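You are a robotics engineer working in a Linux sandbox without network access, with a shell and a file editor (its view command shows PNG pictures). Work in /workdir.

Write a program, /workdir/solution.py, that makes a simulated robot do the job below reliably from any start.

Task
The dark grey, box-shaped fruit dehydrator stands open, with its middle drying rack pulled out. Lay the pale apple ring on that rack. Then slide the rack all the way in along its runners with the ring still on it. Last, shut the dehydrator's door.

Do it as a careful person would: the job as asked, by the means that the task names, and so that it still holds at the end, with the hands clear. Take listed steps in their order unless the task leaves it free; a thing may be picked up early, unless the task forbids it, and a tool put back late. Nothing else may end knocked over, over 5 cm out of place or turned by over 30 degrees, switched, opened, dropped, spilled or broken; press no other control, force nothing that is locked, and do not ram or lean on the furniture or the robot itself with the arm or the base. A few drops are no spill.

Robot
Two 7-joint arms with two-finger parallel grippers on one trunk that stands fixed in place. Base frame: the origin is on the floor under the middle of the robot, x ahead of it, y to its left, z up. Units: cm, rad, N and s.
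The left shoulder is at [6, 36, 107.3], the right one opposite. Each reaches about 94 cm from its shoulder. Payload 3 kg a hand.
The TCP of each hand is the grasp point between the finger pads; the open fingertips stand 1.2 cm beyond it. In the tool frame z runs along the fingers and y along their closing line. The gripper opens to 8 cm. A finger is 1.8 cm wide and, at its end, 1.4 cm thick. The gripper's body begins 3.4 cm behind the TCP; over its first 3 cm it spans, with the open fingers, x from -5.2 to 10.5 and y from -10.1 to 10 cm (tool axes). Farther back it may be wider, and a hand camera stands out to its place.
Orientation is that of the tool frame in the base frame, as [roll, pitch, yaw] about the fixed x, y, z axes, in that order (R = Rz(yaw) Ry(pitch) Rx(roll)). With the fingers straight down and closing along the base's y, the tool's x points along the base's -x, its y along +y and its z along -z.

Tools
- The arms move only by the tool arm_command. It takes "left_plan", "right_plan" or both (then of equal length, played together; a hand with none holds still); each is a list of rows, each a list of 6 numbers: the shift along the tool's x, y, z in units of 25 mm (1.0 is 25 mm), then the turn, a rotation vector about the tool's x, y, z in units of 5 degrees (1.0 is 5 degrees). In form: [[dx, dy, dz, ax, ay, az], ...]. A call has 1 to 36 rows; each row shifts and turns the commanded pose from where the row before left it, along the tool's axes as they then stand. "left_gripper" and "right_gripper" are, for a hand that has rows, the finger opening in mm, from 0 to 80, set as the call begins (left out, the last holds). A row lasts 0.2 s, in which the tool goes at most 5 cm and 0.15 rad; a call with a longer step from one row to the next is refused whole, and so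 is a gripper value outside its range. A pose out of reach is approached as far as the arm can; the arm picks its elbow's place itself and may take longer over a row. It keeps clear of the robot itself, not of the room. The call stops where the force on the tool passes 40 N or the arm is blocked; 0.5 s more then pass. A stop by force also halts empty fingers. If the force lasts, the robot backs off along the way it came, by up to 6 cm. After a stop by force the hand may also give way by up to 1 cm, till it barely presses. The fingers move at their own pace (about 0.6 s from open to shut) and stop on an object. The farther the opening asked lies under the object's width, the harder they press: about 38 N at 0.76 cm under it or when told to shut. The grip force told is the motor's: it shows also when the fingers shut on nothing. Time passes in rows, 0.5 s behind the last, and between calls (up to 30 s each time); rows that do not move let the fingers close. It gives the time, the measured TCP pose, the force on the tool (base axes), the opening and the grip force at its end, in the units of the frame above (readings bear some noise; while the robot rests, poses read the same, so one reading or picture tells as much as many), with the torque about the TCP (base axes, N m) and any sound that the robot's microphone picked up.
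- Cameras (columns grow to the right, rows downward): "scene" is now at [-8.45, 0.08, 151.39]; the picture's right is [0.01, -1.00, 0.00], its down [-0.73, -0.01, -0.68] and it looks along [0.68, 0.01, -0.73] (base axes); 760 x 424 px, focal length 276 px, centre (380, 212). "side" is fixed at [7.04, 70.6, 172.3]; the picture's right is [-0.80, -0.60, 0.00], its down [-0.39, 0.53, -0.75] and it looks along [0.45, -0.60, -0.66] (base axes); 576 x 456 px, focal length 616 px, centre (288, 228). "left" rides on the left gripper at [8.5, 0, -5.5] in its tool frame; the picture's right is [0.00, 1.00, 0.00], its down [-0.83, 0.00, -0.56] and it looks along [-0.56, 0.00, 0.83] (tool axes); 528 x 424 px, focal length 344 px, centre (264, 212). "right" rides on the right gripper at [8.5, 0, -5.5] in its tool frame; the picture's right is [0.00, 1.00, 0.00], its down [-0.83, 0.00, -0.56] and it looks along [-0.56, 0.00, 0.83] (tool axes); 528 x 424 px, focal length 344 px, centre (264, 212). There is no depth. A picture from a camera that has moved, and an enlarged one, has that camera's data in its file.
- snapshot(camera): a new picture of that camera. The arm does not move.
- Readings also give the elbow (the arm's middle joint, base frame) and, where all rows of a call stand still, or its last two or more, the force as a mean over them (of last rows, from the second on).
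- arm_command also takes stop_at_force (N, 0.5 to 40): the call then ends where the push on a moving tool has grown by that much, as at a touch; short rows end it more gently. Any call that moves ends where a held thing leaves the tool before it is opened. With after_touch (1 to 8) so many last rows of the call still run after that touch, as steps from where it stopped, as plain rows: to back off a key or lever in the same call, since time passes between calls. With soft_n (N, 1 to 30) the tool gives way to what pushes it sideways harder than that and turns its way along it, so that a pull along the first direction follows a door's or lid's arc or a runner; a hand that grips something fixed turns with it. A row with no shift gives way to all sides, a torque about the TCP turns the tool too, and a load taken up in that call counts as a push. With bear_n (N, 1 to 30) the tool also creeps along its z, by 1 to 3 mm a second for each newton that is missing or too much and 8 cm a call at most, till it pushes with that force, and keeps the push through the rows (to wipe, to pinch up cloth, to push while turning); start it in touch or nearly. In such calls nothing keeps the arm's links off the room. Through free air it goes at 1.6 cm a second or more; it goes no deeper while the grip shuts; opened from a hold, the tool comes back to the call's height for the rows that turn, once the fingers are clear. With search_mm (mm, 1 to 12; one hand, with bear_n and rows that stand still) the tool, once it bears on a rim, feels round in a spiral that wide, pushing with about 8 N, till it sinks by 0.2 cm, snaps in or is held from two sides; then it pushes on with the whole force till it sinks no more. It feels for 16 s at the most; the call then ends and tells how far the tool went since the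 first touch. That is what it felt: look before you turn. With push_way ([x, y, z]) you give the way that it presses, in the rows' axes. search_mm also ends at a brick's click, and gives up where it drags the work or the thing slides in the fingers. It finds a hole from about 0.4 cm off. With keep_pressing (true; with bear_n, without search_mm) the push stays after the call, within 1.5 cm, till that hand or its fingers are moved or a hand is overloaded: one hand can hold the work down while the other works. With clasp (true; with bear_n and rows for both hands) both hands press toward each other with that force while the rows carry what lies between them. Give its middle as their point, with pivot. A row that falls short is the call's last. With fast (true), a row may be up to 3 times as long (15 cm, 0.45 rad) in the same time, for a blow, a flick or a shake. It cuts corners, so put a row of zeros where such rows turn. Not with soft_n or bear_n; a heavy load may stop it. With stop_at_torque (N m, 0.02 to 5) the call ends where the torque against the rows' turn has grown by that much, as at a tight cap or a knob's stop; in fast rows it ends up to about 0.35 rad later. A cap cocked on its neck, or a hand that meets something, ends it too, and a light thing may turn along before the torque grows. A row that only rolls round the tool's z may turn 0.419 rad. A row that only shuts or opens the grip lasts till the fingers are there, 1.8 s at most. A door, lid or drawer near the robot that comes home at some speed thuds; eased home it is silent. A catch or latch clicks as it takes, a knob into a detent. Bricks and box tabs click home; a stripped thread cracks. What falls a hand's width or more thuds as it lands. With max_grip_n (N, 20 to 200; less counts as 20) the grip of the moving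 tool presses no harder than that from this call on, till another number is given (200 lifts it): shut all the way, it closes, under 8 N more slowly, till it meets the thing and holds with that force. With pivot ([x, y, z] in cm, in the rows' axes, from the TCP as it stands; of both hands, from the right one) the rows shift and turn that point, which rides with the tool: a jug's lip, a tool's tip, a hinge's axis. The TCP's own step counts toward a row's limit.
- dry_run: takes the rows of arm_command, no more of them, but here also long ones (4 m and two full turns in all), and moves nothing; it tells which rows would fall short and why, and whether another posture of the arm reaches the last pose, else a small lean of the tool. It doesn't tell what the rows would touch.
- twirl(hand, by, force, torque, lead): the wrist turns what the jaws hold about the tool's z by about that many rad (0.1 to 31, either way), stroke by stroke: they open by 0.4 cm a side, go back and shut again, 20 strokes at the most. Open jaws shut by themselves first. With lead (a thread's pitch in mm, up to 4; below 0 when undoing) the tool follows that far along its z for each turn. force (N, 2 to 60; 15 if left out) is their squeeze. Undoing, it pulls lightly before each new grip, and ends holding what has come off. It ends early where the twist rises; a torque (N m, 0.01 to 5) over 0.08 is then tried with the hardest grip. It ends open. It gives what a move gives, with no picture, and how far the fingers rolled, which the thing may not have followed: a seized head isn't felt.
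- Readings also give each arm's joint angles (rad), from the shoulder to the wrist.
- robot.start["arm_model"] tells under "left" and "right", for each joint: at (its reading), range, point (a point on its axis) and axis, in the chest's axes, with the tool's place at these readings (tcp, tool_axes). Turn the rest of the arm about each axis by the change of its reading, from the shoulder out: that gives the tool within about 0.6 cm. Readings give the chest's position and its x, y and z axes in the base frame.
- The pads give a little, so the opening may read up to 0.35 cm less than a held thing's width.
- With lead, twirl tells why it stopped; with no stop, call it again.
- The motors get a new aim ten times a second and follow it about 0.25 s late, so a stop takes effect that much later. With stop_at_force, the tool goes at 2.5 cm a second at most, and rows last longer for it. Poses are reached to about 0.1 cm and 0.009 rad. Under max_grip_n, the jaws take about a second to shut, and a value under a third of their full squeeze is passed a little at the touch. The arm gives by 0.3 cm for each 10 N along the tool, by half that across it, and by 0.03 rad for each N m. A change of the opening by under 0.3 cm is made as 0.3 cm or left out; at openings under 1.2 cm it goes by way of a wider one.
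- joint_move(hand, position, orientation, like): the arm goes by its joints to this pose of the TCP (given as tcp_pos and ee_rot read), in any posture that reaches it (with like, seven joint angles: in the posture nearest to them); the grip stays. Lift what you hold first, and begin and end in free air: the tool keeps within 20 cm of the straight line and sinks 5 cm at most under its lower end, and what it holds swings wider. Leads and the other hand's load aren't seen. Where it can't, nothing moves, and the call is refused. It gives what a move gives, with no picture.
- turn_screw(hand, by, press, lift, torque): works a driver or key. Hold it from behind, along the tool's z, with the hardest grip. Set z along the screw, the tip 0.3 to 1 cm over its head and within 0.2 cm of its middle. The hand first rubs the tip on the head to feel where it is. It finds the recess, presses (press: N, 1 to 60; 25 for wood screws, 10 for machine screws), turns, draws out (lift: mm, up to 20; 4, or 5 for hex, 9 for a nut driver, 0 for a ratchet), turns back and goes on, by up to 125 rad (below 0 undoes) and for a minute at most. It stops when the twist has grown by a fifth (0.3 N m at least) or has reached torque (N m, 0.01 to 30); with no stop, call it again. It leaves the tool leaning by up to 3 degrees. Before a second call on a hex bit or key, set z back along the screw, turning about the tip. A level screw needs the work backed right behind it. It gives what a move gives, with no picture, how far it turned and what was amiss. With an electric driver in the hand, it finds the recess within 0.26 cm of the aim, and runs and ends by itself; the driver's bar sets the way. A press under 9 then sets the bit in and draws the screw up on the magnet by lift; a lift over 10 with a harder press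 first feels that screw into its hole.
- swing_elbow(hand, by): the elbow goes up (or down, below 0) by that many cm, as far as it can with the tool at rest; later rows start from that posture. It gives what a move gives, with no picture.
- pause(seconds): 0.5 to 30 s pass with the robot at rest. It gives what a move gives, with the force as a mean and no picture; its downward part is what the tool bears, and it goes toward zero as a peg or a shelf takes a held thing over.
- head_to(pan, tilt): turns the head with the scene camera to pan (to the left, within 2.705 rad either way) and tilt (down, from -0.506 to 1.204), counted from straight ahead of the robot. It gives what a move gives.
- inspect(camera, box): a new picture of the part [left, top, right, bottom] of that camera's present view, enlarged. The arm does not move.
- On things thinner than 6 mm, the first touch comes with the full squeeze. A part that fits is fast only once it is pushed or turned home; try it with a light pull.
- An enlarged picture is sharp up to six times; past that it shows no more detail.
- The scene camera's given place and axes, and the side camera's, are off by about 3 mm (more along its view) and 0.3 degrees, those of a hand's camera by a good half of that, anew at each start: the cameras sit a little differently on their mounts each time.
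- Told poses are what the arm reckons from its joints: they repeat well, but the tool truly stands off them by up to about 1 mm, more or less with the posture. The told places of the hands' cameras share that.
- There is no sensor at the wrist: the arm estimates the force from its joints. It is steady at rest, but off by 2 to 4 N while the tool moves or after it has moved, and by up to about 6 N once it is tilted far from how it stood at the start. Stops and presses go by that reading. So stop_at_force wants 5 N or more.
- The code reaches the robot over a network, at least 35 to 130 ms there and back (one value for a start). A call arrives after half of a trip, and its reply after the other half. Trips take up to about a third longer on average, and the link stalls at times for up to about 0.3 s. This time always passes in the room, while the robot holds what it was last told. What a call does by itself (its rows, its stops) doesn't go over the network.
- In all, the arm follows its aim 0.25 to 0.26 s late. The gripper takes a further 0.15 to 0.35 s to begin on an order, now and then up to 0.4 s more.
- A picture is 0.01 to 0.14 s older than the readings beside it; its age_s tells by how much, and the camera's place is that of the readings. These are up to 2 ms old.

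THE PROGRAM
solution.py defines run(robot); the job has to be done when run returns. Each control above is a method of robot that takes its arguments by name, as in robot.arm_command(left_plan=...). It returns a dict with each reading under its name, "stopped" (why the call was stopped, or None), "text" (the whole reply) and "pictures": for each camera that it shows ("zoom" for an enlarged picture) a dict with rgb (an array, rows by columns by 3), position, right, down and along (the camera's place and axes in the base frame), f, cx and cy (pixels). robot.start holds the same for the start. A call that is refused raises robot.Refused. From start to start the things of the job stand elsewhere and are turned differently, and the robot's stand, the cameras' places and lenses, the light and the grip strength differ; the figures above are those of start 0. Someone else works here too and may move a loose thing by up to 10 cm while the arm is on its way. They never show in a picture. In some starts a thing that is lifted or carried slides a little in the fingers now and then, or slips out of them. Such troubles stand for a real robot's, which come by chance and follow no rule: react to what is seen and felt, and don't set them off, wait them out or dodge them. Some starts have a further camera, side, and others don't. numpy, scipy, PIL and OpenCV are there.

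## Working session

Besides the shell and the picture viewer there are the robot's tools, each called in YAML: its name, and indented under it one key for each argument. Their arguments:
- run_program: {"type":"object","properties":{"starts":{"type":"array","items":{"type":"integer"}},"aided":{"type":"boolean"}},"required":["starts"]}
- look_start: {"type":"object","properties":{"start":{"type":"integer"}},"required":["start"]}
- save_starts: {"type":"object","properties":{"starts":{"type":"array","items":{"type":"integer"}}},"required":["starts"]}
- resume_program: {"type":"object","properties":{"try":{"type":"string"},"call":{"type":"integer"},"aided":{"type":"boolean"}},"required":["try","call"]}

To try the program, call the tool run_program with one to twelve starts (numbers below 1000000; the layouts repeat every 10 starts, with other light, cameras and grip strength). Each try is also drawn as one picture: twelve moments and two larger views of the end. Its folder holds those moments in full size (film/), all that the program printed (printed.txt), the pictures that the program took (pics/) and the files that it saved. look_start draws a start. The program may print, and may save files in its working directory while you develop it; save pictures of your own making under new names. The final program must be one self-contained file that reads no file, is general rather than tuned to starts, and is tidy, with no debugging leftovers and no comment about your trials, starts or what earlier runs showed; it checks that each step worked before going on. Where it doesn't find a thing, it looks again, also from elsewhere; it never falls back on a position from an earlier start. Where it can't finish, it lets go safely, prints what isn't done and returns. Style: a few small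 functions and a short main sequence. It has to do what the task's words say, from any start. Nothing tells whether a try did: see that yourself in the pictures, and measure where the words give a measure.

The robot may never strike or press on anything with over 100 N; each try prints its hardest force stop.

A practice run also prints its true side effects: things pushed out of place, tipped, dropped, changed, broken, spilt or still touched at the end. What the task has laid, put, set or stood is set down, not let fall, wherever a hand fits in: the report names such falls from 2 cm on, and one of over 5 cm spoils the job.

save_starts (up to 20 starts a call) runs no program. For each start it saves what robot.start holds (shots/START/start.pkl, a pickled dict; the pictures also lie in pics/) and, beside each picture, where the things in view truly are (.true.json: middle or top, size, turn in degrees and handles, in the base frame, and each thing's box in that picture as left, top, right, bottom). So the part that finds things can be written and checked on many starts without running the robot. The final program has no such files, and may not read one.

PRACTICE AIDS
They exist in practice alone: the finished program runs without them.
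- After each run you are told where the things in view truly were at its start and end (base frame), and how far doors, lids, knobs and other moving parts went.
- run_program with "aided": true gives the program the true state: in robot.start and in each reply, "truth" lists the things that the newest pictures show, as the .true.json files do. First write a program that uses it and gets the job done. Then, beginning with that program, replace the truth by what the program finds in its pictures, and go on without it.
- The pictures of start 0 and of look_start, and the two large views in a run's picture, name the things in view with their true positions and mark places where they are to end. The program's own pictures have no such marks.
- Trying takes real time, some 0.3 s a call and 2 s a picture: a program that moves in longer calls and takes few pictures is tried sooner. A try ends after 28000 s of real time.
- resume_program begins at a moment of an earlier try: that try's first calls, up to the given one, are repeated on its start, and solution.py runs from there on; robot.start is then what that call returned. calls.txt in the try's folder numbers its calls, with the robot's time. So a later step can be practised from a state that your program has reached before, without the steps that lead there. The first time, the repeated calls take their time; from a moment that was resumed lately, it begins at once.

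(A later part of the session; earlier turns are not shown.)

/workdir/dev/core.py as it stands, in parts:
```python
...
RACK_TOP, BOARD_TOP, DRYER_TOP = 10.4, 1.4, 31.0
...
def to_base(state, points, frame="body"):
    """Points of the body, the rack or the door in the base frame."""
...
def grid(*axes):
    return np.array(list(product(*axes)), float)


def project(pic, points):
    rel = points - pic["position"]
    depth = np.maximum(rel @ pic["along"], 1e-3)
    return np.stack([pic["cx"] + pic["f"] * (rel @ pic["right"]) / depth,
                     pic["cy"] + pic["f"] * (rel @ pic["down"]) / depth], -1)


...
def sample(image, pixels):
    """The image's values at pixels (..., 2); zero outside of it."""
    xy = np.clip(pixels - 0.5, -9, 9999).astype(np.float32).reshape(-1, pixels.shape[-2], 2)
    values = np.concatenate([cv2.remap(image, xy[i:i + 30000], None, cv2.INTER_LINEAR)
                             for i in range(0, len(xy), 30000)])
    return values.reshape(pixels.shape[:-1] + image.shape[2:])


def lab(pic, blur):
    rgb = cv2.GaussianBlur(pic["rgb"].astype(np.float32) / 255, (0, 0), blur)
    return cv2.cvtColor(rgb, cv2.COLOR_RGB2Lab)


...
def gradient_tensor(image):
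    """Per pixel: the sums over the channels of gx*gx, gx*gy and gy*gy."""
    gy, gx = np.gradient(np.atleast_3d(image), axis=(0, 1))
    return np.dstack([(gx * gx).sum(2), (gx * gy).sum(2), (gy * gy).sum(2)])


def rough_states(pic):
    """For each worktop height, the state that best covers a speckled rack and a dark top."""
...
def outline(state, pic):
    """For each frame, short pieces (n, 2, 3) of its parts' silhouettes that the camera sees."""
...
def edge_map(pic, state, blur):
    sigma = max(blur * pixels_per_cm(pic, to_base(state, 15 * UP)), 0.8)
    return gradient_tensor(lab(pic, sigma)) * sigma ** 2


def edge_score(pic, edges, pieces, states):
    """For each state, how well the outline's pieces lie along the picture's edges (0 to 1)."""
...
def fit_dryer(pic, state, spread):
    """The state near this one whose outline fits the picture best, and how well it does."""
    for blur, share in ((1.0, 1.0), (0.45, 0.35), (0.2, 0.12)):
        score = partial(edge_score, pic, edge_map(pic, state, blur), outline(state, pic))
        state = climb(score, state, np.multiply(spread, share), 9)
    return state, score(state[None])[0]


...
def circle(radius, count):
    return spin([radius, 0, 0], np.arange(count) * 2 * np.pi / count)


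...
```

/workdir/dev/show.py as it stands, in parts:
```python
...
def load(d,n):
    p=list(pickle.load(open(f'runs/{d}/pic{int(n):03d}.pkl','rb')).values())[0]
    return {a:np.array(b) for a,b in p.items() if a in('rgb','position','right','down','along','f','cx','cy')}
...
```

run_program:
  starts: [60,61,62,63,74,65,66,67,68,69,75,73]
  aided: false

```text
start 60: the program ran to its end; ended at 228 s after 57 calls; force stops 0; side effects: none; picture: runs/023_start60/film.png
truly, at the start (base frame, cm): apple ring middle [62.0, 42.3, 87.7], turned 180.0 degrees; middle drying tray top [55.0, -5.0, 96.4], turned 180.0 degrees; middle drying tray middle [56.3, -5.0, 96.2], slid to 18.0 (shut 0.0, open 20.0); dehydrator door middle [43.9, 14.5, 98.0], turned to 110.0 degrees (shut 0.0, open 110.0); dehydrator dial middle [57.4, -14.0, 113.2], turned to 0.0 degrees (shut 0.0, open 150.0); top drying tray middle [74.3, -5.0, 103.2], slid to 0.0 (shut 0.0, open 20.0); fruit dehydrator middle [75.2, -5.0, 101.5], turned -90.0 degrees; bottom drying tray middle [74.3, -5.0, 89.2], slid to 0.0 (shut 0.0, open 20.0); apple ring board middle [62.0, 45.3, 86.7], turned 180.0 degrees
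truly, at the end (base frame, cm): apple ring middle [66.4, -3.0, 96.7], turned 129.0 degrees; middle drying tray top [73.0, -5.0, 96.4], turned 180.0 degrees; middle drying tray middle [74.3, -5.0, 96.2], slid to 0.0 (shut 0.0, open 20.0); dehydrator door middle [59.3, -5.2, 98.0], turned to 0.0 degrees (shut 0.0, open 110.0)
truly, parts that move: middle drying tray slides from 0 (shut) to 200 (open) mm: 180 at the start, -0 to 180 on the way, 0 at the end; dehydrator door turns from 0 (shut) to 110 (open) degrees: 110 at the start, 0 to 110 on the way, 0 at the end; dehydrator dial turns from 0 (shut) to 150 (open) degrees: 0 at the start, 0 to 0 on the way, 0 at the end; top drying tray slides from 0 (shut) to 200 (open) mm: 0 at the start, 0 to 0 on the way, 0 at the end; bottom drying tray slides from 0 (shut) to 200 (open) mm: 0 at the start, 0 to 0 on the way, 0 at the end; steriliser thermostat turns from 0 (shut) to 160 (open) degrees: 0 at the start, 0 to 0 on the way, 0 at the end

start 61: the program ran to its end; ended at 226 s after 59 calls; force stops 0; side effects: none; picture: runs/023_start61/film.png
truly, at the start (base frame, cm): apple ring middle [77.0, 25.8, 87.7], turned 180.0 degrees; middle drying tray top [70.0, -25.0, 96.4], turned -180.0 degrees; middle drying tray middle [71.3, -25.0, 96.2], slid to 18.0 (shut 0.0, open 20.0); dehydrator door middle [58.9, -5.5, 98.0], turned to 110.0 degrees (shut 0.0, open 110.0); dehydrator dial middle [72.4, -34.0, 113.2], turned to 0.0 degrees (shut 0.0, open 150.0); apple ring board middle [77.0, 28.8, 86.7], turned 180.0 degrees
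truly, at the end (base frame, cm): apple ring middle [81.3, -21.1, 96.7], turned 124.0 degrees; middle drying tray top [88.0, -25.0, 96.4], turned -180.0 degrees; middle drying tray middle [89.3, -25.0, 96.2], slid to 0.0 (shut 0.0, open 20.0); dehydrator door middle [74.3, -25.2, 98.0], turned to 0.0 degrees (shut 0.0, open 110.0)
truly, parts that move: middle drying tray slides from 0 (shut) to 200 (open) mm: 180 at the start, -0 to 180 on the way, 0 at the end; dehydrator door turns from 0 (shut) to 110 (open) degrees: 110 at the start, 0 to 110 on the way, 0 at the end; dehydrator dial turns from 0 (shut) to 150 (open) degrees: 0 at the start, 0 to 0 on the way, 0 at the end; steriliser thermostat turns from 0 (shut) to 160 (open) degrees: 0 at the start, 0 to 0 on the way, 0 at the end; top drying tray slides from 0 (shut) to 200 (open) mm: 0 at the start, 0 to 0 on the way, 0 at the end; bottom drying tray slides from 0 (shut) to 200 (open) mm: 0 at the start, 0 to 0 on the way, 0 at the end

start 62: the program ran to its end; ended at 228 s after 57 calls; force stops 0; side effects: none; picture: runs/023_start62/film.png
truly, at the start (base frame, cm): apple ring middle [62.0, 52.0, 87.7], turned 180.0 degrees; middle drying tray top [55.0, 0.0, 96.4], turned 180.0 degrees; middle drying tray middle [56.3, 0.0, 96.2], slid to 18.0 (shut 0.0, open 20.0); dehydrator door middle [44.0, 19.5, 98.0], turned to 110.0 degrees (shut 0.0, open 110.0); dehydrator dial middle [57.4, -9.0, 113.2], turned to 0.0 degrees (shut 0.0, open 150.0); fruit dehydrator middle [75.2, 0.0, 101.5], turned -90.0 degrees; top drying tray middle [74.3, 0.0, 103.2], slid to 0.0 (shut 0.0, open 20.0)
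truly, at the end (base frame, cm): apple ring middle [65.8, -7.0, 96.7], turned 123.0 degrees; middle drying tray top [73.0, 0.0, 96.4], turned 180.0 degrees; middle drying tray middle [74.3, 0.0, 96.2], slid to 0.0 (shut 0.0, open 20.0); dehydrator door middle [59.3, -0.2, 98.0], turned to 0.0 degrees (shut 0.0, open 110.0)
truly, parts that move: middle drying tray slides from 0 (shut) to 200 (open) mm: 180 at the start, -0 to 180 on the way, 0 at the end; dehydrator door turns from 0 (shut) to 110 (open) degrees: 110 at the start, -0 to 110 on the way, 0 at the end; dehydrator dial turns from 0 (shut) to 150 (open) degrees: 0 at the start, 0 to 0 on the way, 0 at the end; top drying tray slides from 0 (shut) to 200 (open) mm: 0 at the start, 0 to 0 on the way, 0 at the end; steriliser thermostat turns from 0 (shut) to 160 (open) degrees: 0 at the start, 0 to 0 on the way, 0 at the end; bottom drying tray slides from 0 (shut) to 200 (open) mm: 0 at the start, 0 to 0 on the way, 0 at the end

start 63: the program ran to its end; ended at 263 s after 72 calls; force stops 0; side effects: none; picture: runs/023_start63/film.png
truly, at the start (base frame, cm): apple ring middle [62.0, 35.9, 87.7], turned 180.0 degrees; middle drying tray top [55.0, 0.0, 96.4], turned -180.0 degrees; middle drying tray middle [56.3, 0.0, 96.2], slid to 18.0 (shut 0.0, open 20.0); dehydrator door middle [43.9, 19.5, 98.0], turned to 110.0 degrees (shut 0.0, open 110.0); dehydrator dial middle [57.4, -9.0, 113.2], turned to 0.0 degrees (shut 0.0, open 150.0); top drying tray middle [74.3, 0.0, 103.2], slid to 0.0 (shut 0.0, open 20.0); fruit dehydrator middle [75.2, 0.0, 101.5], turned -90.0 degrees; apple ring board middle [62.0, 38.9, 86.7], turned 180.0 degrees
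truly, at the end (base frame, cm): apple ring middle [66.4, 1.0, 96.7], turned 146.0 degrees; middle drying tray top [73.0, 0.0, 96.4], turned -180.0 degrees; middle drying tray middle [74.3, 0.0, 96.2], slid to 0.0 (shut 0.0, open 20.0); dehydrator door middle [59.3, -0.2, 98.0], turned to 0.0 degrees (shut 0.0, open 110.0)
truly, parts that move: middle drying tray slides from 0 (shut) to 200 (open) mm: 180 at the start, -0 to 180 on the way, 0 at the end; dehydrator door turns from 0 (shut) to 110 (open) degrees: 110 at the start, 0 to 110 on the way, 0 at the end; dehydrator dial turns from 0 (shut) to 150 (open) degrees: 0 at the start, 0 to 0 on the way, 0 at the end; top drying tray slides from 0 (shut) to 200 (open) mm: 0 at the start, 0 to 0 on the way, 0 at the end; bottom drying tray slides from 0 (shut) to 200 (open) mm: 0 at the start, 0 to 0 on the way, 0 at the end

start 74: the program ran to its end; ended at 235 s after 57 calls; force stops 0; side effects: none; picture: runs/023_start74/film.png
truly, at the start (base frame, cm): apple ring middle [62.0, 42.9, 87.7], turned 180.0 degrees; middle drying tray top [55.0, -5.0, 96.4], turned 180.0 degrees; middle drying tray middle [56.3, -5.0, 96.2], slid to 18.0 (shut 0.0, open 20.0); dehydrator door middle [43.9, 14.5, 98.0], turned to 110.0 degrees (shut 0.0, open 110.0); dehydrator dial middle [57.4, -14.0, 113.2], turned to 0.0 degrees (shut 0.0, open 150.0); fruit dehydrator middle [75.2, -5.0, 101.5], turned -90.0 degrees; top drying tray middle [74.3, -5.0, 103.2], slid to 0.0 (shut 0.0, open 20.0); bottom drying tray middle [74.3, -5.0, 89.2], slid to 0.0 (shut 0.0, open 20.0)
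truly, at the end (base frame, cm): apple ring middle [65.9, -4.5, 96.7], turned 133.0 degrees; middle drying tray top [73.0, -5.0, 96.4], turned 180.0 degrees; middle drying tray middle [74.3, -5.0, 96.2], slid to 0.0 (shut 0.0, open 20.0); dehydrator door middle [59.3, -5.2, 98.0], turned to 0.0 degrees (shut 0.0, open 110.0)
truly, parts that move: middle drying tray slides from 0 (shut) to 200 (open) mm: 180 at the start, -0 to 180 on the way, 0 at the end; dehydrator door turns from 0 (shut) to 110 (open) degrees: 110 at the start, 0 to 110 on the way, 0 at the end; dehydrator dial turns from 0 (shut) to 150 (open) degrees: 0 at the start, 0 to 0 on the way, 0 at the end; top drying tray slides from 0 (shut) to 200 (open) mm: 0 at the start, 0 to 0 on the way, 0 at the end; bottom drying tray slides from 0 (shut) to 200 (open) mm: 0 at the start, 0 to 0 on the way, 0 at the end; steriliser thermostat turns from 0 (shut) to 160 (open) degrees: 0 at the start, 0 to 0 on the way, 0 at the end

start 65: the program ran to its end; ended at 286 s after 72 calls; force stops 0; side effects: none; picture: runs/023_start65/film.png
truly, at the start (base frame, cm): apple ring middle [62.0, 41.1, 87.7], turned 180.0 degrees; middle drying tray top [55.0, 10.0, 96.4], turned 180.0 degrees; middle drying tray middle [56.3, 10.0, 96.2], slid to 18.0 (shut 0.0, open 20.0); dehydrator door middle [44.0, 29.5, 98.0], turned to 110.0 degrees (shut 0.0, open 110.0); dehydrator dial middle [57.4, 1.0, 113.2], turned to 0.0 degrees (shut 0.0, open 150.0); top drying tray middle [74.3, 10.0, 103.2], slid to 0.0 (shut 0.0, open 20.0); fruit dehydrator middle [75.3, 10.0, 101.5], turned -90.0 degrees; apple ring board middle [62.0, 44.1, 86.7], turned 180.0 degrees; bottom drying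 tray middle [74.3, 10.0, 89.2], slid to 0.0 (shut 0.0, open 20.0)
truly, at the end (base frame, cm): apple ring middle [66.4, 11.2, 96.7], turned -157.0 degrees; middle drying tray middle [74.3, 10.0, 96.2], slid to 0.0 (shut 0.0, open 20.0); dehydrator door middle [59.3, 9.8, 98.0], turned to 0.0 degrees (shut 0.0, open 110.0)
truly, parts that move: middle drying tray slides from 0 (shut) to 200 (open) mm: 180 at the start, -0 to 180 on the way, 0 at the end; dehydrator door turns from 0 (shut) to 110 (open) degrees: 110 at the start, 0 to 110 on the way, 0 at the end; dehydrator dial turns from 0 (shut) to 150 (open) degrees: 0 at the start, 0 to 0 on the way, 0 at the end; top drying tray slides from 0 (shut) to 200 (open) mm: 0 at the start, 0 to 0 on the way, 0 at the end; bottom drying tray slides from 0 (shut) to 200 (open) mm: 0 at the start, 0 to 0 on the way, 0 at the end

start 66: the program ran to its end; ended at 231 s after 57 calls; force stops 0; side effects: none; picture: runs/023_start66/film.png
truly, at the start (base frame, cm): apple ring middle [47.3, 47.4, 87.7], turned -135.0 degrees; middle drying tray top [67.2, 17.7, 96.4], turned -135.0 degrees; middle drying tray middle [68.1, 18.6, 96.2], slid to 18.0 (shut 0.0, open 20.0); dehydrator door middle [45.6, 23.6, 98.0], turned to 110.0 degrees (shut 0.0, open 110.0); dehydrator dial middle [75.2, 13.0, 113.2], turned to 0.0 degrees (shut 0.0, open 150.0); apple ring board middle [45.2, 49.6, 86.7], turned -135.0 degrees
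truly, at the end (base frame, cm): apple ring middle [74.5, 26.5, 96.7], turned -126.0 degrees; middle drying tray top [79.9, 30.4, 96.4], turned -135.0 degrees; middle drying tray middle [80.8, 31.3, 96.2], slid to 0.0 (shut 0.0, open 20.0); dehydrator door middle [70.3, 20.5, 98.0], turned to 0.0 degrees (shut 0.0, open 110.0)
truly, parts that move: middle drying tray slides from 0 (shut) to 200 (open) mm: 180 at the start, -0 to 180.1 on the way, 0 at the end; dehydrator door turns from 0 (shut) to 110 (open) degrees: 110 at the start, 0 to 110 on the way, 0 at the end; dehydrator dial turns from 0 (shut) to 150 (open) degrees: 0 at the start, 0 to 0 on the way, 0 at the end; top drying tray slides from 0 (shut) to 200 (open) mm: 0 at the start, 0 to 0 on the way, 0 at the end; bottom drying tray slides from 0 (shut) to 200 (open) mm: 0 at the start, 0 to 0 on the way, 0 at the end

start 67: the program ran to its end; ended at 233 s after 57 calls; force stops 0; side effects: none; picture: runs/023_start67/film.png
truly, at the start (base frame, cm): apple ring middle [62.0, 56.4, 87.7], turned 180.0 degrees; middle drying tray top [55.0, 0.0, 96.4], turned 180.0 degrees; middle drying tray middle [56.3, 0.0, 96.2], slid to 18.0 (shut 0.0, open 20.0); dehydrator door middle [44.0, 19.5, 98.0], turned to 110.0 degrees (shut 0.0, open 110.0); dehydrator dial middle [57.4, -9.0, 113.2], turned to 0.0 degrees (shut 0.0, open 150.0); top drying tray middle [74.3, 0.0, 103.2], slid to 0.0 (shut 0.0, open 20.0); fruit dehydrator middle [75.2, 0.0, 101.5], turned -90.0 degrees; bottom drying tray middle [74.3, 0.0, 89.2], slid to 0.0 (shut 0.0, open 20.0); apple ring board middle [62.0, 59.4, 86.7], turned 180.0 degrees
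truly, at the end (base frame, cm): apple ring middle [66.4, 1.0, 96.7], turned 133.0 degrees; middle drying tray top [73.0, 0.0, 96.4], turned 180.0 degrees; middle drying tray middle [74.3, 0.0, 96.2], slid to 0.0 (shut 0.0, open 20.0); dehydrator door middle [59.3, -0.2, 98.0], turned to 0.0 degrees (shut 0.0, open 110.0)
truly, parts that move: middle drying tray slides from 0 (shut) to 200 (open) mm: 180 at the start, -0 to 180 on the way, 0 at the end; dehydrator door turns from 0 (shut) to 110 (open) degrees: 110 at the start, 0 to 110 on the way, 0 at the end; dehydrator dial turns from 0 (shut) to 150 (open) degrees: 0 at the start, 0 to 0 on the way, 0 at the end; top drying tray slides from 0 (shut) to 200 (open) mm: 0 at the start, 0 to 0 on the way, 0 at the end; bottom drying tray slides from 0 (shut) to 200 (open) mm: 0 at the start, 0 to 0 on the way, 0 at the end; steriliser thermostat turns from 0 (shut) to 160 (open) degrees: 0 at the start, 0 to 0 on the way, 0 at the end

start 68: the program ran to its end; ended at 239 s after 57 calls; force stops 0; side effects: none; picture: runs/023_start68/film.png
truly, at the start (base frame, cm): apple ring middle [47.4, 50.3, 87.7], turned -135.0 degrees; middle drying tray top [67.2, 10.6, 96.4], turned -135.0 degrees; middle drying tray middle [68.1, 11.5, 96.2], slid to 18.0 (shut 0.0, open 20.0); dehydrator door middle [45.6, 16.6, 98.0], turned to 110.0 degrees (shut 0.0, open 110.0); dehydrator dial middle [75.2, 5.9, 113.2], turned to 0.0 degrees (shut 0.0, open 150.0); apple ring board middle [45.3, 52.4, 86.7], turned -135.0 degrees; top drying tray middle [80.8, 24.2, 103.2], slid to 0.0 (shut 0.0, open 20.0); fruit dehydrator middle [81.5, 24.9, 101.5], turned -45.0 degrees
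truly, at the end (base frame, cm): apple ring middle [74.7, 19.2, 96.7], turned -175.0 degrees; middle drying tray top [79.9, 23.3, 96.4], turned -135.0 degrees; middle drying tray middle [80.8, 24.2, 96.2], slid to 0.0 (shut 0.0, open 20.0); dehydrator door middle [70.3, 13.5, 98.0], turned to 0.0 degrees (shut 0.0, open 110.0); steriliser lid middle [19.8, 86.3, 115.0], turned -45.0 degrees
truly, parts that move: middle drying tray slides from 0 (shut) to 200 (open) mm: 180 at the start, -0 to 180 on the way, 0 at the end; dehydrator door turns from 0 (shut) to 110 (open) degrees: 110 at the start, 0 to 110 on the way, 0 at the end; dehydrator dial turns from 0 (shut) to 150 (open) degrees: 0 at the start, 0 to 0 on the way, 0 at the end; top drying tray slides from 0 (shut) to 200 (open) mm: 0 at the start, 0 to 0 on the way, 0 at the end; steriliser thermostat turns from 0 (shut) to 160 (open) degrees: 0 at the start, 0 to 0 on the way, 0 at the end; bottom drying tray slides from 0 (shut) to 200 (open) mm: 0 at the start, 0 to 0 on the way, 0 at the end

start 69: the program ran to its end; ended at 233 s after 59 calls; force stops 0; side effects: none; picture: runs/023_start69/film.png
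truly, at the start (base frame, cm): apple ring middle [84.0, 17.0, 87.7], turned 180.0 degrees; middle drying tray top [70.0, -25.0, 96.4], turned 180.0 degrees; middle drying tray middle [71.3, -25.0, 96.2], slid to 18.0 (shut 0.0, open 20.0); dehydrator door middle [58.9, -5.5, 98.0], turned to 110.0 degrees (shut 0.0, open 110.0); dehydrator dial middle [72.4, -34.0, 113.2], turned to 0.0 degrees (shut 0.0, open 150.0); apple ring board middle [84.0, 20.0, 86.7], turned 180.0 degrees
truly, at the end (base frame, cm): apple ring middle [81.6, -21.5, 96.7], turned 132.0 degrees; middle drying tray top [88.0, -25.0, 96.4], turned 180.0 degrees; middle drying tray middle [89.3, -25.0, 96.2], slid to 0.0 (shut 0.0, open 20.0); dehydrator door middle [74.2, -25.2, 98.0], turned to 0.0 degrees (shut 0.0, open 110.0)
truly, parts that move: middle drying tray slides from 0 (shut) to 200 (open) mm: 180 at the start, -0 to 180 on the way, 0 at the end; dehydrator door turns from 0 (shut) to 110 (open) degrees: 110 at the start, 0 to 110 on the way, 0 at the end; dehydrator dial turns from 0 (shut) to 150 (open) degrees: 0 at the start, 0 to 0 on the way, 0 at the end; top drying tray slides from 0 (shut) to 200 (open) mm: 0 at the start, 0 to 0 on the way, 0 at the end; bottom drying tray slides from 0 (shut) to 200 (open) mm: 0 at the start, 0 to 0 on the way, 0 at the end; steriliser thermostat turns from 0 (shut) to 160 (open) degrees: 0 at the start, 0 to 0 on the way, 0 at the end

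start 75: the program ran to its end; ended at 52 s after 12 calls; force stops 1, the hardest at 40 N; side effects: none; picture: runs/023_start75/film.png
truly, at the start (base frame, cm): apple ring middle [62.0, 41.1, 87.7], turned 180.0 degrees; middle drying tray top [55.0, 10.0, 96.4], turned 180.0 degrees; middle drying tray middle [56.3, 10.0, 96.2], slid to 18.0 (shut 0.0, open 20.0); dehydrator door middle [44.0, 29.5, 98.0], turned to 110.0 degrees (shut 0.0, open 110.0); dehydrator dial middle [57.4, 1.0, 113.2], turned to 0.0 degrees (shut 0.0, open 150.0); fruit dehydrator middle [75.3, 10.0, 101.5], turned -90.0 degrees; top drying tray middle [74.3, 10.0, 103.2], slid to 0.0 (shut 0.0, open 20.0); apple ring board middle [62.0, 44.1, 86.7], turned 180.0 degrees
truly, at the end (base frame, cm): apple ring middle [62.0, 41.1, 87.7], turned 180.0 degrees; middle drying tray top [55.9, 9.4, 96.4], turned -179.0 degrees; middle drying tray middle [57.1, 9.4, 96.2], slid to 18.0 (shut 0.0, open 20.0); dehydrator door middle [44.3, 28.6, 98.0], turned to 109.8 degrees (shut 0.0, open 110.0)
truly, parts that move: middle drying tray slides from 0 (shut) to 200 (open) mm: 180 at the start, 180 to 180 on the way, 180 at the end; dehydrator door turns from 0 (shut) to 110 (open) degrees: 110 at the start, 109.8 to 110 on the way, 109.8 at the end; dehydrator dial turns from 0 (shut) to 150 (open) degrees: 0 at the start, 0 to 0 on the way, 0 at the end; top drying tray slides from 0 (shut) to 200 (open) mm: 0 at the start, 0 to 0 on the way, 0 at the end
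Not done: find_dryer, lay_ring, slide_rack_in, shut_door: the dehydrator could not be made out from close by

start 73: the program ran to its end; ended at 247 s after 59 calls; force stops 0; side effects: none; picture: runs/023_start73/film.png
truly, at the start (base frame, cm): apple ring middle [62.0, 35.9, 87.7], turned 180.0 degrees; middle drying tray top [55.0, 0.0, 96.4], turned -180.0 degrees; middle drying tray middle [56.3, 0.0, 96.2], slid to 18.0 (shut 0.0, open 20.0); dehydrator door middle [43.9, 19.5, 98.0], turned to 110.0 degrees (shut 0.0, open 110.0); dehydrator dial middle [57.4, -9.0, 113.2], turned to 0.0 degrees (shut 0.0, open 150.0); fruit dehydrator middle [75.2, 0.0, 101.5], turned -90.0 degrees; top drying tray middle [74.3, 0.0, 103.2], slid to 0.0 (shut 0.0, open 20.0); apple ring board middle [62.0, 38.9, 86.7], turned 180.0 degrees; bottom drying tray middle [74.3, 0.0, 89.2], slid to 0.0 (shut 0.0, open 20.0)
truly, at the end (base frame, cm): apple ring middle [66.4, 0.9, 96.7], turned 131.0 degrees; middle drying tray top [73.0, 0.0, 96.4], turned -180.0 degrees; middle drying tray middle [74.3, 0.0, 96.2], slid to 0.0 (shut 0.0, open 20.0); dehydrator door middle [59.3, -0.2, 98.0], turned to 0.0 degrees (shut 0.0, open 110.0)
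truly, parts that move: middle drying tray slides from 0 (shut) to 200 (open) mm: 180 at the start, -0 to 180 on the way, 0 at the end; dehydrator door turns from 0 (shut) to 110 (open) degrees: 110 at the start, 0 to 110 on the way, 0 at the end; dehydrator dial turns from 0 (shut) to 150 (open) degrees: 0 at the start, 0 to 0 on the way, 0 at the end; top drying tray slides from 0 (shut) to 200 (open) mm: 0 at the start, 0 to 0 on the way, 0 at the end; bottom drying tray slides from 0 (shut) to 200 (open) mm: 0 at the start, 0 to 0 on the way, 0 at the end
```

```bash
cd /workdir && cat runs/023_start75/calls.txt; ls runs/023_start75/pics/*.png; python3 - <<'E'
import sys,json,glob,numpy as np,cv2
sys.path.insert(0,'dev'); import core as C
from PIL import Image
np.set_printoptions(suppress=True,precision=2,linewidth=200)
f=sorted(glob.glob('runs/023_start75/pics/*_scene.png'))[1]
j=json.load(open(f[:-4]+'.json')); p={k:np.array(v) for k,v in j.items()}; p['rgb']=np.array(Image.open(f).convert('RGB'))
im=cv2.resize(p['rgb'],None,fx=1.7,fy=1.7,interpolation=cv2.INTER_CUBIC); fits=[]
for s in C.rough_states(p):
    r=C.fit_dryer(p,s,[2,2,2,.08,.5,.08]); fits.append(r); print(s,r[0],round(r[1],3))
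t=np.array([59,10,86,0,18,1.92]); print('from truth',C.fit_dryer(p,t,[.5,.5,.5,.02,.2,.02]))
b=max(fits,key=lambda r:r[1])[0]
for fr,pc in C.outline(b,p).items():
    for u in C.project(p,C.to_base(b,pc[:,0],fr)): cv2.circle(im,tuple((u*1.7).astype(int).tolist()),1,(255,0,255),-1)
Image.fromarray(im).save('pics/s75.png')
E
```

```text
1 1.8 s arm_command
2 6.0 s arm_command
3 7.3 s head_to
4 7.4 s snapshot
5 19.5 s arm_command
6 19.5 s snapshot
7 26.2 s arm_command
8 33.3 s arm_command
9 33.4 s snapshot
10 40.2 s arm_command
11 46.8 s arm_command
12 51.6 s arm_command
runs/023_start75/pics/000_left.png
runs/023_start75/pics/000_right.png
runs/023_start75/pics/000_scene.png
runs/023_start75/pics/000_side.png
runs/023_start75/pics/005_scene.png
runs/023_start75/pics/008_left.png
runs/023_start75/pics/013_right.png
[85.   10.   74.    0.16 18.    1.92] [91.15  7.97 74.56  0.01 19.5   2.05] 0.244
[80.   10.   80.    0.   18.    1.92] [91.06  8.01 74.63  0.01 18.51  2.04] 0.233
[72.5  10.   86.    0.16 18.    1.92] [70.14  9.36 86.81 -0.04 16.09  1.91] 0.229
[70.   10.   92.    0.16 18.    1.92] [69.11  9.03 87.25 -0.03 15.9   1.91] 0.231
[60.    7.5  98.   -1.1  18.    1.92] [ 49.62  14.94 100.13  -1.14  16.85   2.06] 0.119
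from truth (array([58.92, 10.01, 85.74,  0.  , 18.28,  1.93]), np.float64(0.4825930267783189))
```

View /workdir/runs/023_start75/film.png

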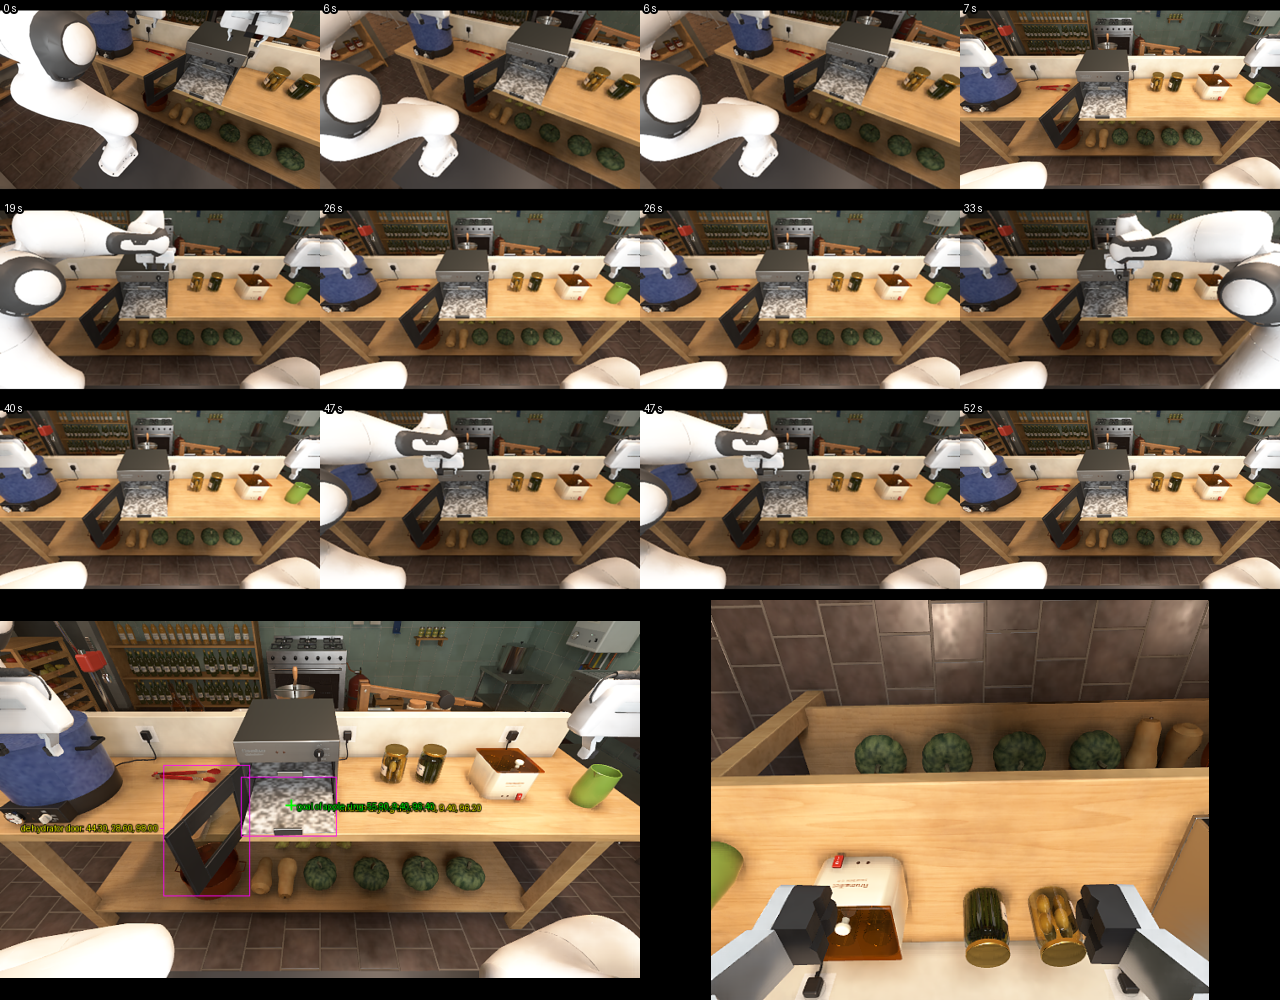

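View /workdir/pics/s75.png

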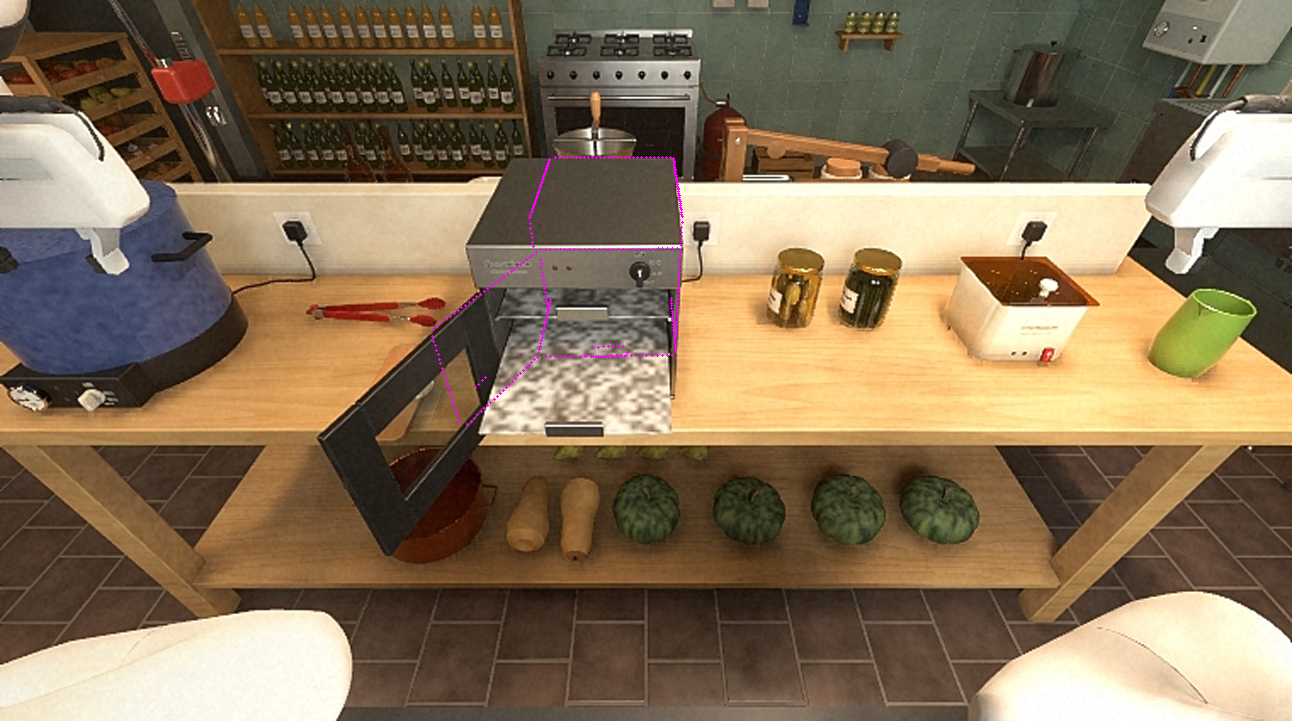

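```bash
cd /workdir && cat > dev/headset.py <<'E'
import sys,json,glob,pickle,re,numpy as np,cv2
from PIL import Image
def load(f):
    j=json.load(open(f[:-4]+'.json')); p={k:np.array(v) for k,v in j.items()}; p['rgb']=np.array(Image.open(f).convert('RGB')); return p
def truth(i):
    t=pickle.load(open(f'/workdir/runs/003_start{i%10}/pics.pkl','rb'))['truth']; return np.array([*t['O'][:2],86,t['yaw'],18,np.radians(110)])
def files():
    out={}
    for d in sorted(glob.glob('/workdir/runs/0*_start*')):
        if int(d.split('/')[-1][:3])<6: continue
        fs=[f for f in sorted(glob.glob(d+'/pics/*_scene.png')) if '/000_' not in f]
        if fs and int(fs[0].split('/')[-1][:3])<=6: out[int(d.split('start')[-1])]=fs[0]
    return out
E
python3 - <<'E'
import sys; sys.path.insert(0,'dev')
from headset import *; import core as C
F=files(); print(len(F),sorted(F))
rows=[]
for s in (75,65,56):
    pic=load(F[s]); colour=C.lab(pic,0.8)
    xx,xy,yy=cv2.split(cv2.GaussianBlur(C.gradient_tensor(colour[...,0]),(0,0),3))
    rough=np.sqrt(np.maximum((xx+yy)/2-np.hypot((xx-yy)/2,xy),0)); colour=C.lab(pic,2)
    grey=np.clip((22-np.hypot(colour[...,1],colour[...,2]))/10,0,1)
    sp=grey*np.clip(rough/1.2-.4,0,1)*np.clip(colour[...,0]/15-1.5,0,1); dark=grey*np.clip((55-colour[...,0])/15,0,1)*np.clip(1.5-rough,0,1)
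    m=(np.dstack([sp,dark,0*sp])*255).astype(np.uint8); rows.append(np.hstack([pic['rgb'][:330,60:660],m[:330,60:660]]))
Image.fromarray(np.vstack(rows)).save('pics/masks.png')
E
```

```text
62 [0, 1, 2, 3, 5, 6, 8, 12, 13, 14, 15, 16, 17, 18, 19, 20, 21, 22, 23, 24, 25, 26, 27, 28, 29, 31, 32, 33, 34, 35, 36, 37, 38, 39, 40, 41, 45, 49, 50, 51, 52, 53, 54, 55, 56, 57, 58, 59, 60, 61, 62, 63, 64, 65, 66, 67, 68, 69, 71, 73, 74, 75]
```

View /workdir/pics/masks.png

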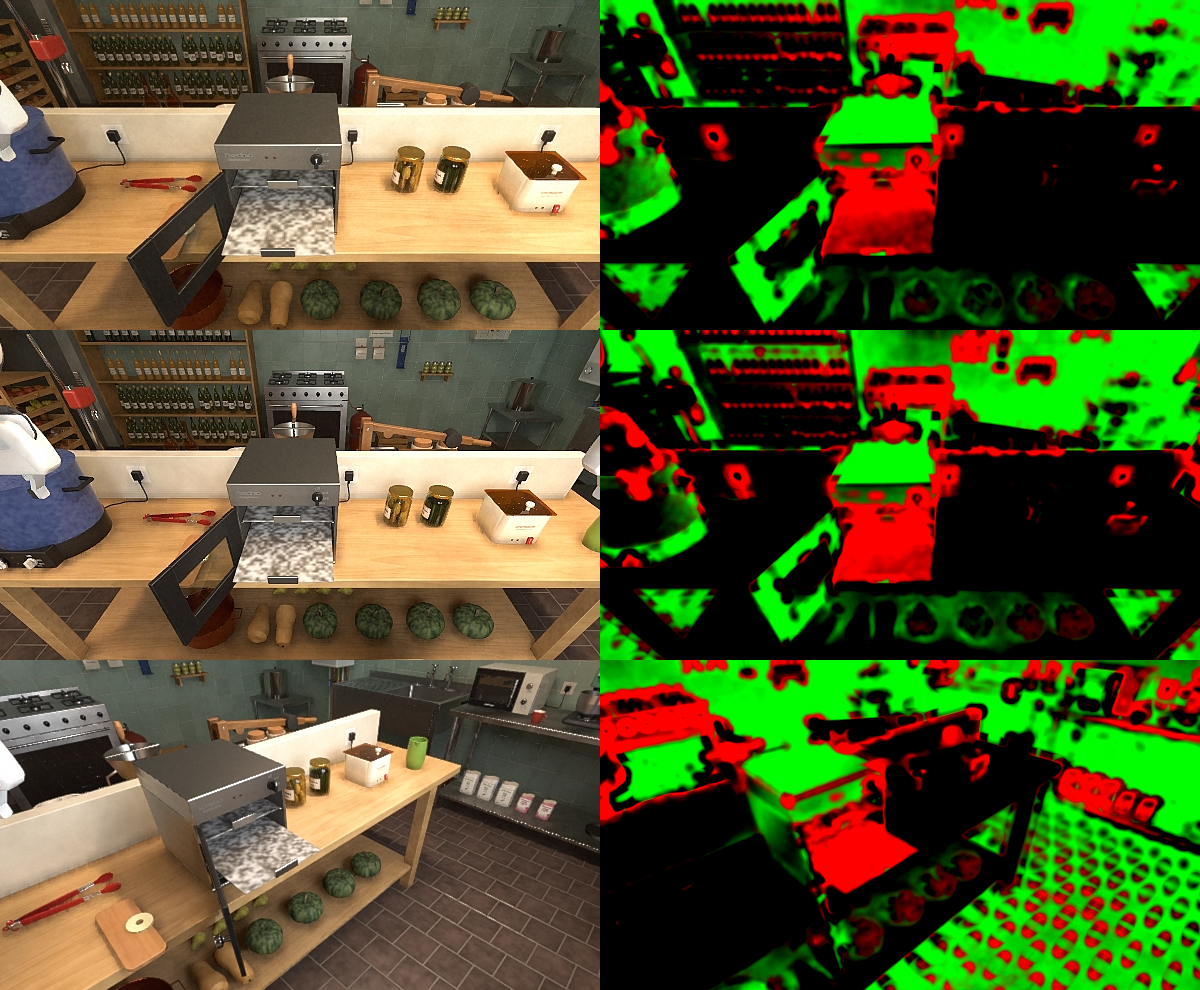

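```bash
cd /workdir && cat > dev/t_head.py <<'E'
import sys; sys.path.insert(0,'dev')
from headset import *; import core as C
from multiprocessing import Pool
np.set_printoptions(suppress=True,precision=1,linewidth=200)
F=files()
def aug(p,k,seed):
    if k==0: return p
    r=np.random.default_rng(seed*10+k); x=p['rgb'].astype(np.float32)/255
    w=r.uniform(.04,.12)*(1 if k%2 else -1); x=x*np.array([1+w,1+r.uniform(-.04,.04),1-w])*np.exp(r.uniform(-.45,.3))
    x=cv2.GaussianBlur(x.astype(np.float32),(0,0),r.uniform(.3,1.0))+r.normal(0,r.uniform(0,.02),x.shape)
    return dict(p,rgb=(x.clip(0,1)*255).astype(np.uint8))
def job(a):
    s,k=a; p=aug(load(F[s]),k,s); t=truth(s)
    fits=[C.fit_dryer(p,r,[2,2,2,.08,.5,.08]) for r in C.rough_states(p)]
    ok=[np.linalg.norm((f[0]-t)[:3])<3 and abs(f[0][3]-t[3])<.08 for f in fits]
    good=max([f[1] for f,o in zip(fits,ok) if o],default=0); bad=max([f[1] for f,o in zip(fits,ok) if not o],default=0)
    b=max(fits,key=lambda f:f[1])[0]
    return s,k,sum(ok),good,bad,np.linalg.norm((b-t)[:3]),abs(b[5]-t[5])
if __name__=='__main__':
    R=np.array(Pool(2).map(job,eval(sys.argv[1]),1))
    for k in sorted(set(R[:,1])):
        r=R[R[:,1]==k]; g=r[r[:,3]>r[:,4]]
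        print('aug',k,'n',len(r),'wrong',len(r)-len(g),'good q min/5%% %.2f %.2f'%(g[:,3].min(),np.percentile(g[:,3],5)),'bad q max %.2f'%r[:,4].max(),'hits',np.bincount(r[:,2].astype(int)),'err %.1f door %.2f'%(g[:,5].max(),g[:,6].max()))
    print([(int(r[0]),int(r[1]),round(r[3],2),round(r[4],2),round(r[5],1)) for r in R.tolist() if r[3]<=r[4] or r[3]<.28])
E
export OMP_NUM_THREADS=1 OPENBLAS_NUM_THREADS=1; time python3 dev/t_head.py "[(s,k) for s in F for k in (0,1,2)]"
```

```text
aug 0.0 n 62 wrong 1 good q min/5% 0.28 0.30 bad q max 0.34 hits [ 1  2  9 34 16] err 2.1 door 0.01
aug 1.0 n 62 wrong 24 good q min/5% 0.19 0.22 bad q max 0.24 hits [24 13 10  8  7] err 1.8 door 0.01
aug 2.0 n 62 wrong 0 good q min/5% 0.19 0.21 bad q max 0.28 hits [ 0  0  6 42 12  2] err 2.2 door 0.01
[(1, 1, 0.0, 0.19, 21.8), (13, 1, 0.0, 0.2, 22.8), (15, 1, 0.0, 0.21, 9.9), (16, 1, 0.23, 0.18, 0.9), (16, 2, 0.27, 0.2, 1.5), (18, 1, 0.21, 0.14, 1.7), (18, 2, 0.22, 0.14, 1.4), (19, 1, 0.26, 0.22, 0.5), (19, 2, 0.21, 0.15, 0.7), (26, 2, 0.25, 0.18, 1.5), (27, 1, 0.0, 0.21, 35.6), (28, 0, 0.28, 0.2, 1.2), (28, 1, 0.22, 0.17, 1.7), (28, 2, 0.25, 0.19, 1.7), (29, 1, 0.0, 0.19, 35.6), (31, 1, 0.0, 0.19, 21.6), (2, 1, 0.0, 0.2, 19.3), (3, 1, 0.0, 0.17, 14.0), (5, 1, 0.0, 0.17, 12.7), (6, 1, 0.0, 0.17, 26.6), (8, 1, 0.26, 0.17, 0.9), (8, 2, 0.2, 0.15, 2.2), (34, 1, 0.0, 0.21, 10.5), (36, 1, 0.25, 0.19, 1.8), (36, 2, 0.25, 0.14, 1.7), (38, 1, 0.0, 0.16, 6.0), (38, 2, 0.26, 0.17, 1.1), (41, 1, 0.0, 0.2, 32.7), (41, 2, 0.27, 0.21, 1.0), (45, 1, 0.0, 0.23, 35.4), (49, 1, 0.0, 0.17, 22.6), (51, 1, 0.0, 0.12, 34.4), (53, 2, 0.26, 0.07, 0.4), (55, 1, 0.0, 0.23, 45.0), (56, 1, 0.19, 0.16, 1.2), (57, 1, 0.0, 0.17, 6.3), (58, 1, 0.22, 0.15, 1.4), (58, 2, 0.21, 0.13, 1.3), (59, 1, 0.26, 0.17, 0.9), (59, 2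, 0.25, 0.05, 1.4), (71, 1, 0.0, 0.24, 39.3), (71, 2, 0.26, 0.14, 0.4), (60, 1, 0.0, 0.16, 25.5), (61, 1, 0.0, 0.18, 18.2), (65, 1, 0.0, 0.21, 41.4), (66, 1, 0.0, 0.19, 25.8), (66, 2, 0.23, 0.16, 1.4), (68, 1, 0.0, 0.17, 10.2), (68, 2, 0.19, 0.13, 0.9), (69, 1, 0.26, 0.09, 1.0), (69, 2, 0.27, 0.08, 0.5), (75, 0, 0.0, 0.23, 10.3)]
real	6m46.346s
user	13m11.219s
sys	0m7.414s
```

```bash
cd /workdir && cat > dev/t_rough.py <<'E'
import sys; sys.path.insert(0,'dev')
from t_head import *
from core import *
def job(a):
    s,k=a; pic=aug(load(F[s]),k,s); t=truth(s)
    colour=lab(pic,0.8)
    xx,xy,yy=cv2.split(cv2.GaussianBlur(gradient_tensor(colour[...,0]),(0,0),3))
    rough=np.sqrt(np.maximum((xx+yy)/2-np.hypot((xx-yy)/2,xy),0))
    colour=lab(pic,2); L=colour[...,0]; ch=np.hypot(colour[...,1],colour[...,2])
    rack=grid([-14,-11,-5,1],[-12,-9,0,9,12],[RACK_TOP]); around=np.r_[grid([-19],np.linspace(-12,12,5),[RACK_TOP]),grid([-12,-5],[-16.5,16.5],[RACK_TOP])]; top=grid([3,16,30],[-13,0,13],[DRYER_TOP])
    states=grid(np.arange(30,105,2.5),np.arange(-65,66,2.5),[86],np.radians(np.arange(-72,73,9)),[18],[np.radians(110)])
    px=[project(pic,to_base(states[:,None],p)) for p in (rack,around,top)]; out=[]
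    for grey in (np.clip((22-ch)/10,0,1),np.clip((20+.25*L-ch)/10,0,1),np.ones_like(L)):
        sp=grey*np.clip(rough/1.2-.4,0,1)*np.clip(L/15-1.5,0,1); dark=grey*np.clip((55-L)/15,0,1)*np.clip(1.5-rough,0,1)
        cover=2*sample(sp,px[0]).mean(1)-sample(sp,px[1]).mean(1)+sample(dark,px[2]).mean(1)
        o=np.argsort(-cover)[:2000]; likely=states[o]; cand=[likely[0]]
        e=edge_score(pic,edge_map(pic,likely[0],1.0),outline(likely[0],pic),likely)
        cand+=[likely[e[:300].argmax()],likely[e.argmax()],likely[(cover[o]+5*e).argmax()],likely[(cover[o]+12*e).argmax()]]
        out.append([np.linalg.norm((c-t)[:2])<4.5 and abs(c[3]-t[3])<.17 for c in cand])
    return out
if __name__=='__main__':
    for k in (0,1,2,3):
        R=np.array(Pool(2).map(job,[(s,k) for s in F],1)); print('aug',k,'misses',(~R).sum(0).tolist(),flush=True)
E
export OMP_NUM_THREADS=1 OPENBLAS_NUM_THREADS=1; time python3 dev/t_rough.py
```

```text
aug 0 misses [[5, 0, 0, 0, 0], [1, 0, 0, 0, 0], [1, 0, 0, 0, 0]]
aug 1 misses [[43, 23, 2, 13, 9], [1, 0, 0, 0, 0], [6, 0, 0, 0, 0]]
aug 2 misses [[0, 0, 0, 0, 0], [2, 0, 0, 0, 0], [2, 0, 0, 0, 0]]
aug 3 misses [[39, 23, 10, 19, 12], [0, 0, 0, 0, 0], [5, 0, 0, 0, 0]]
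real	2m1.867s
user	3m39.794s
sys	0m15.643s
```

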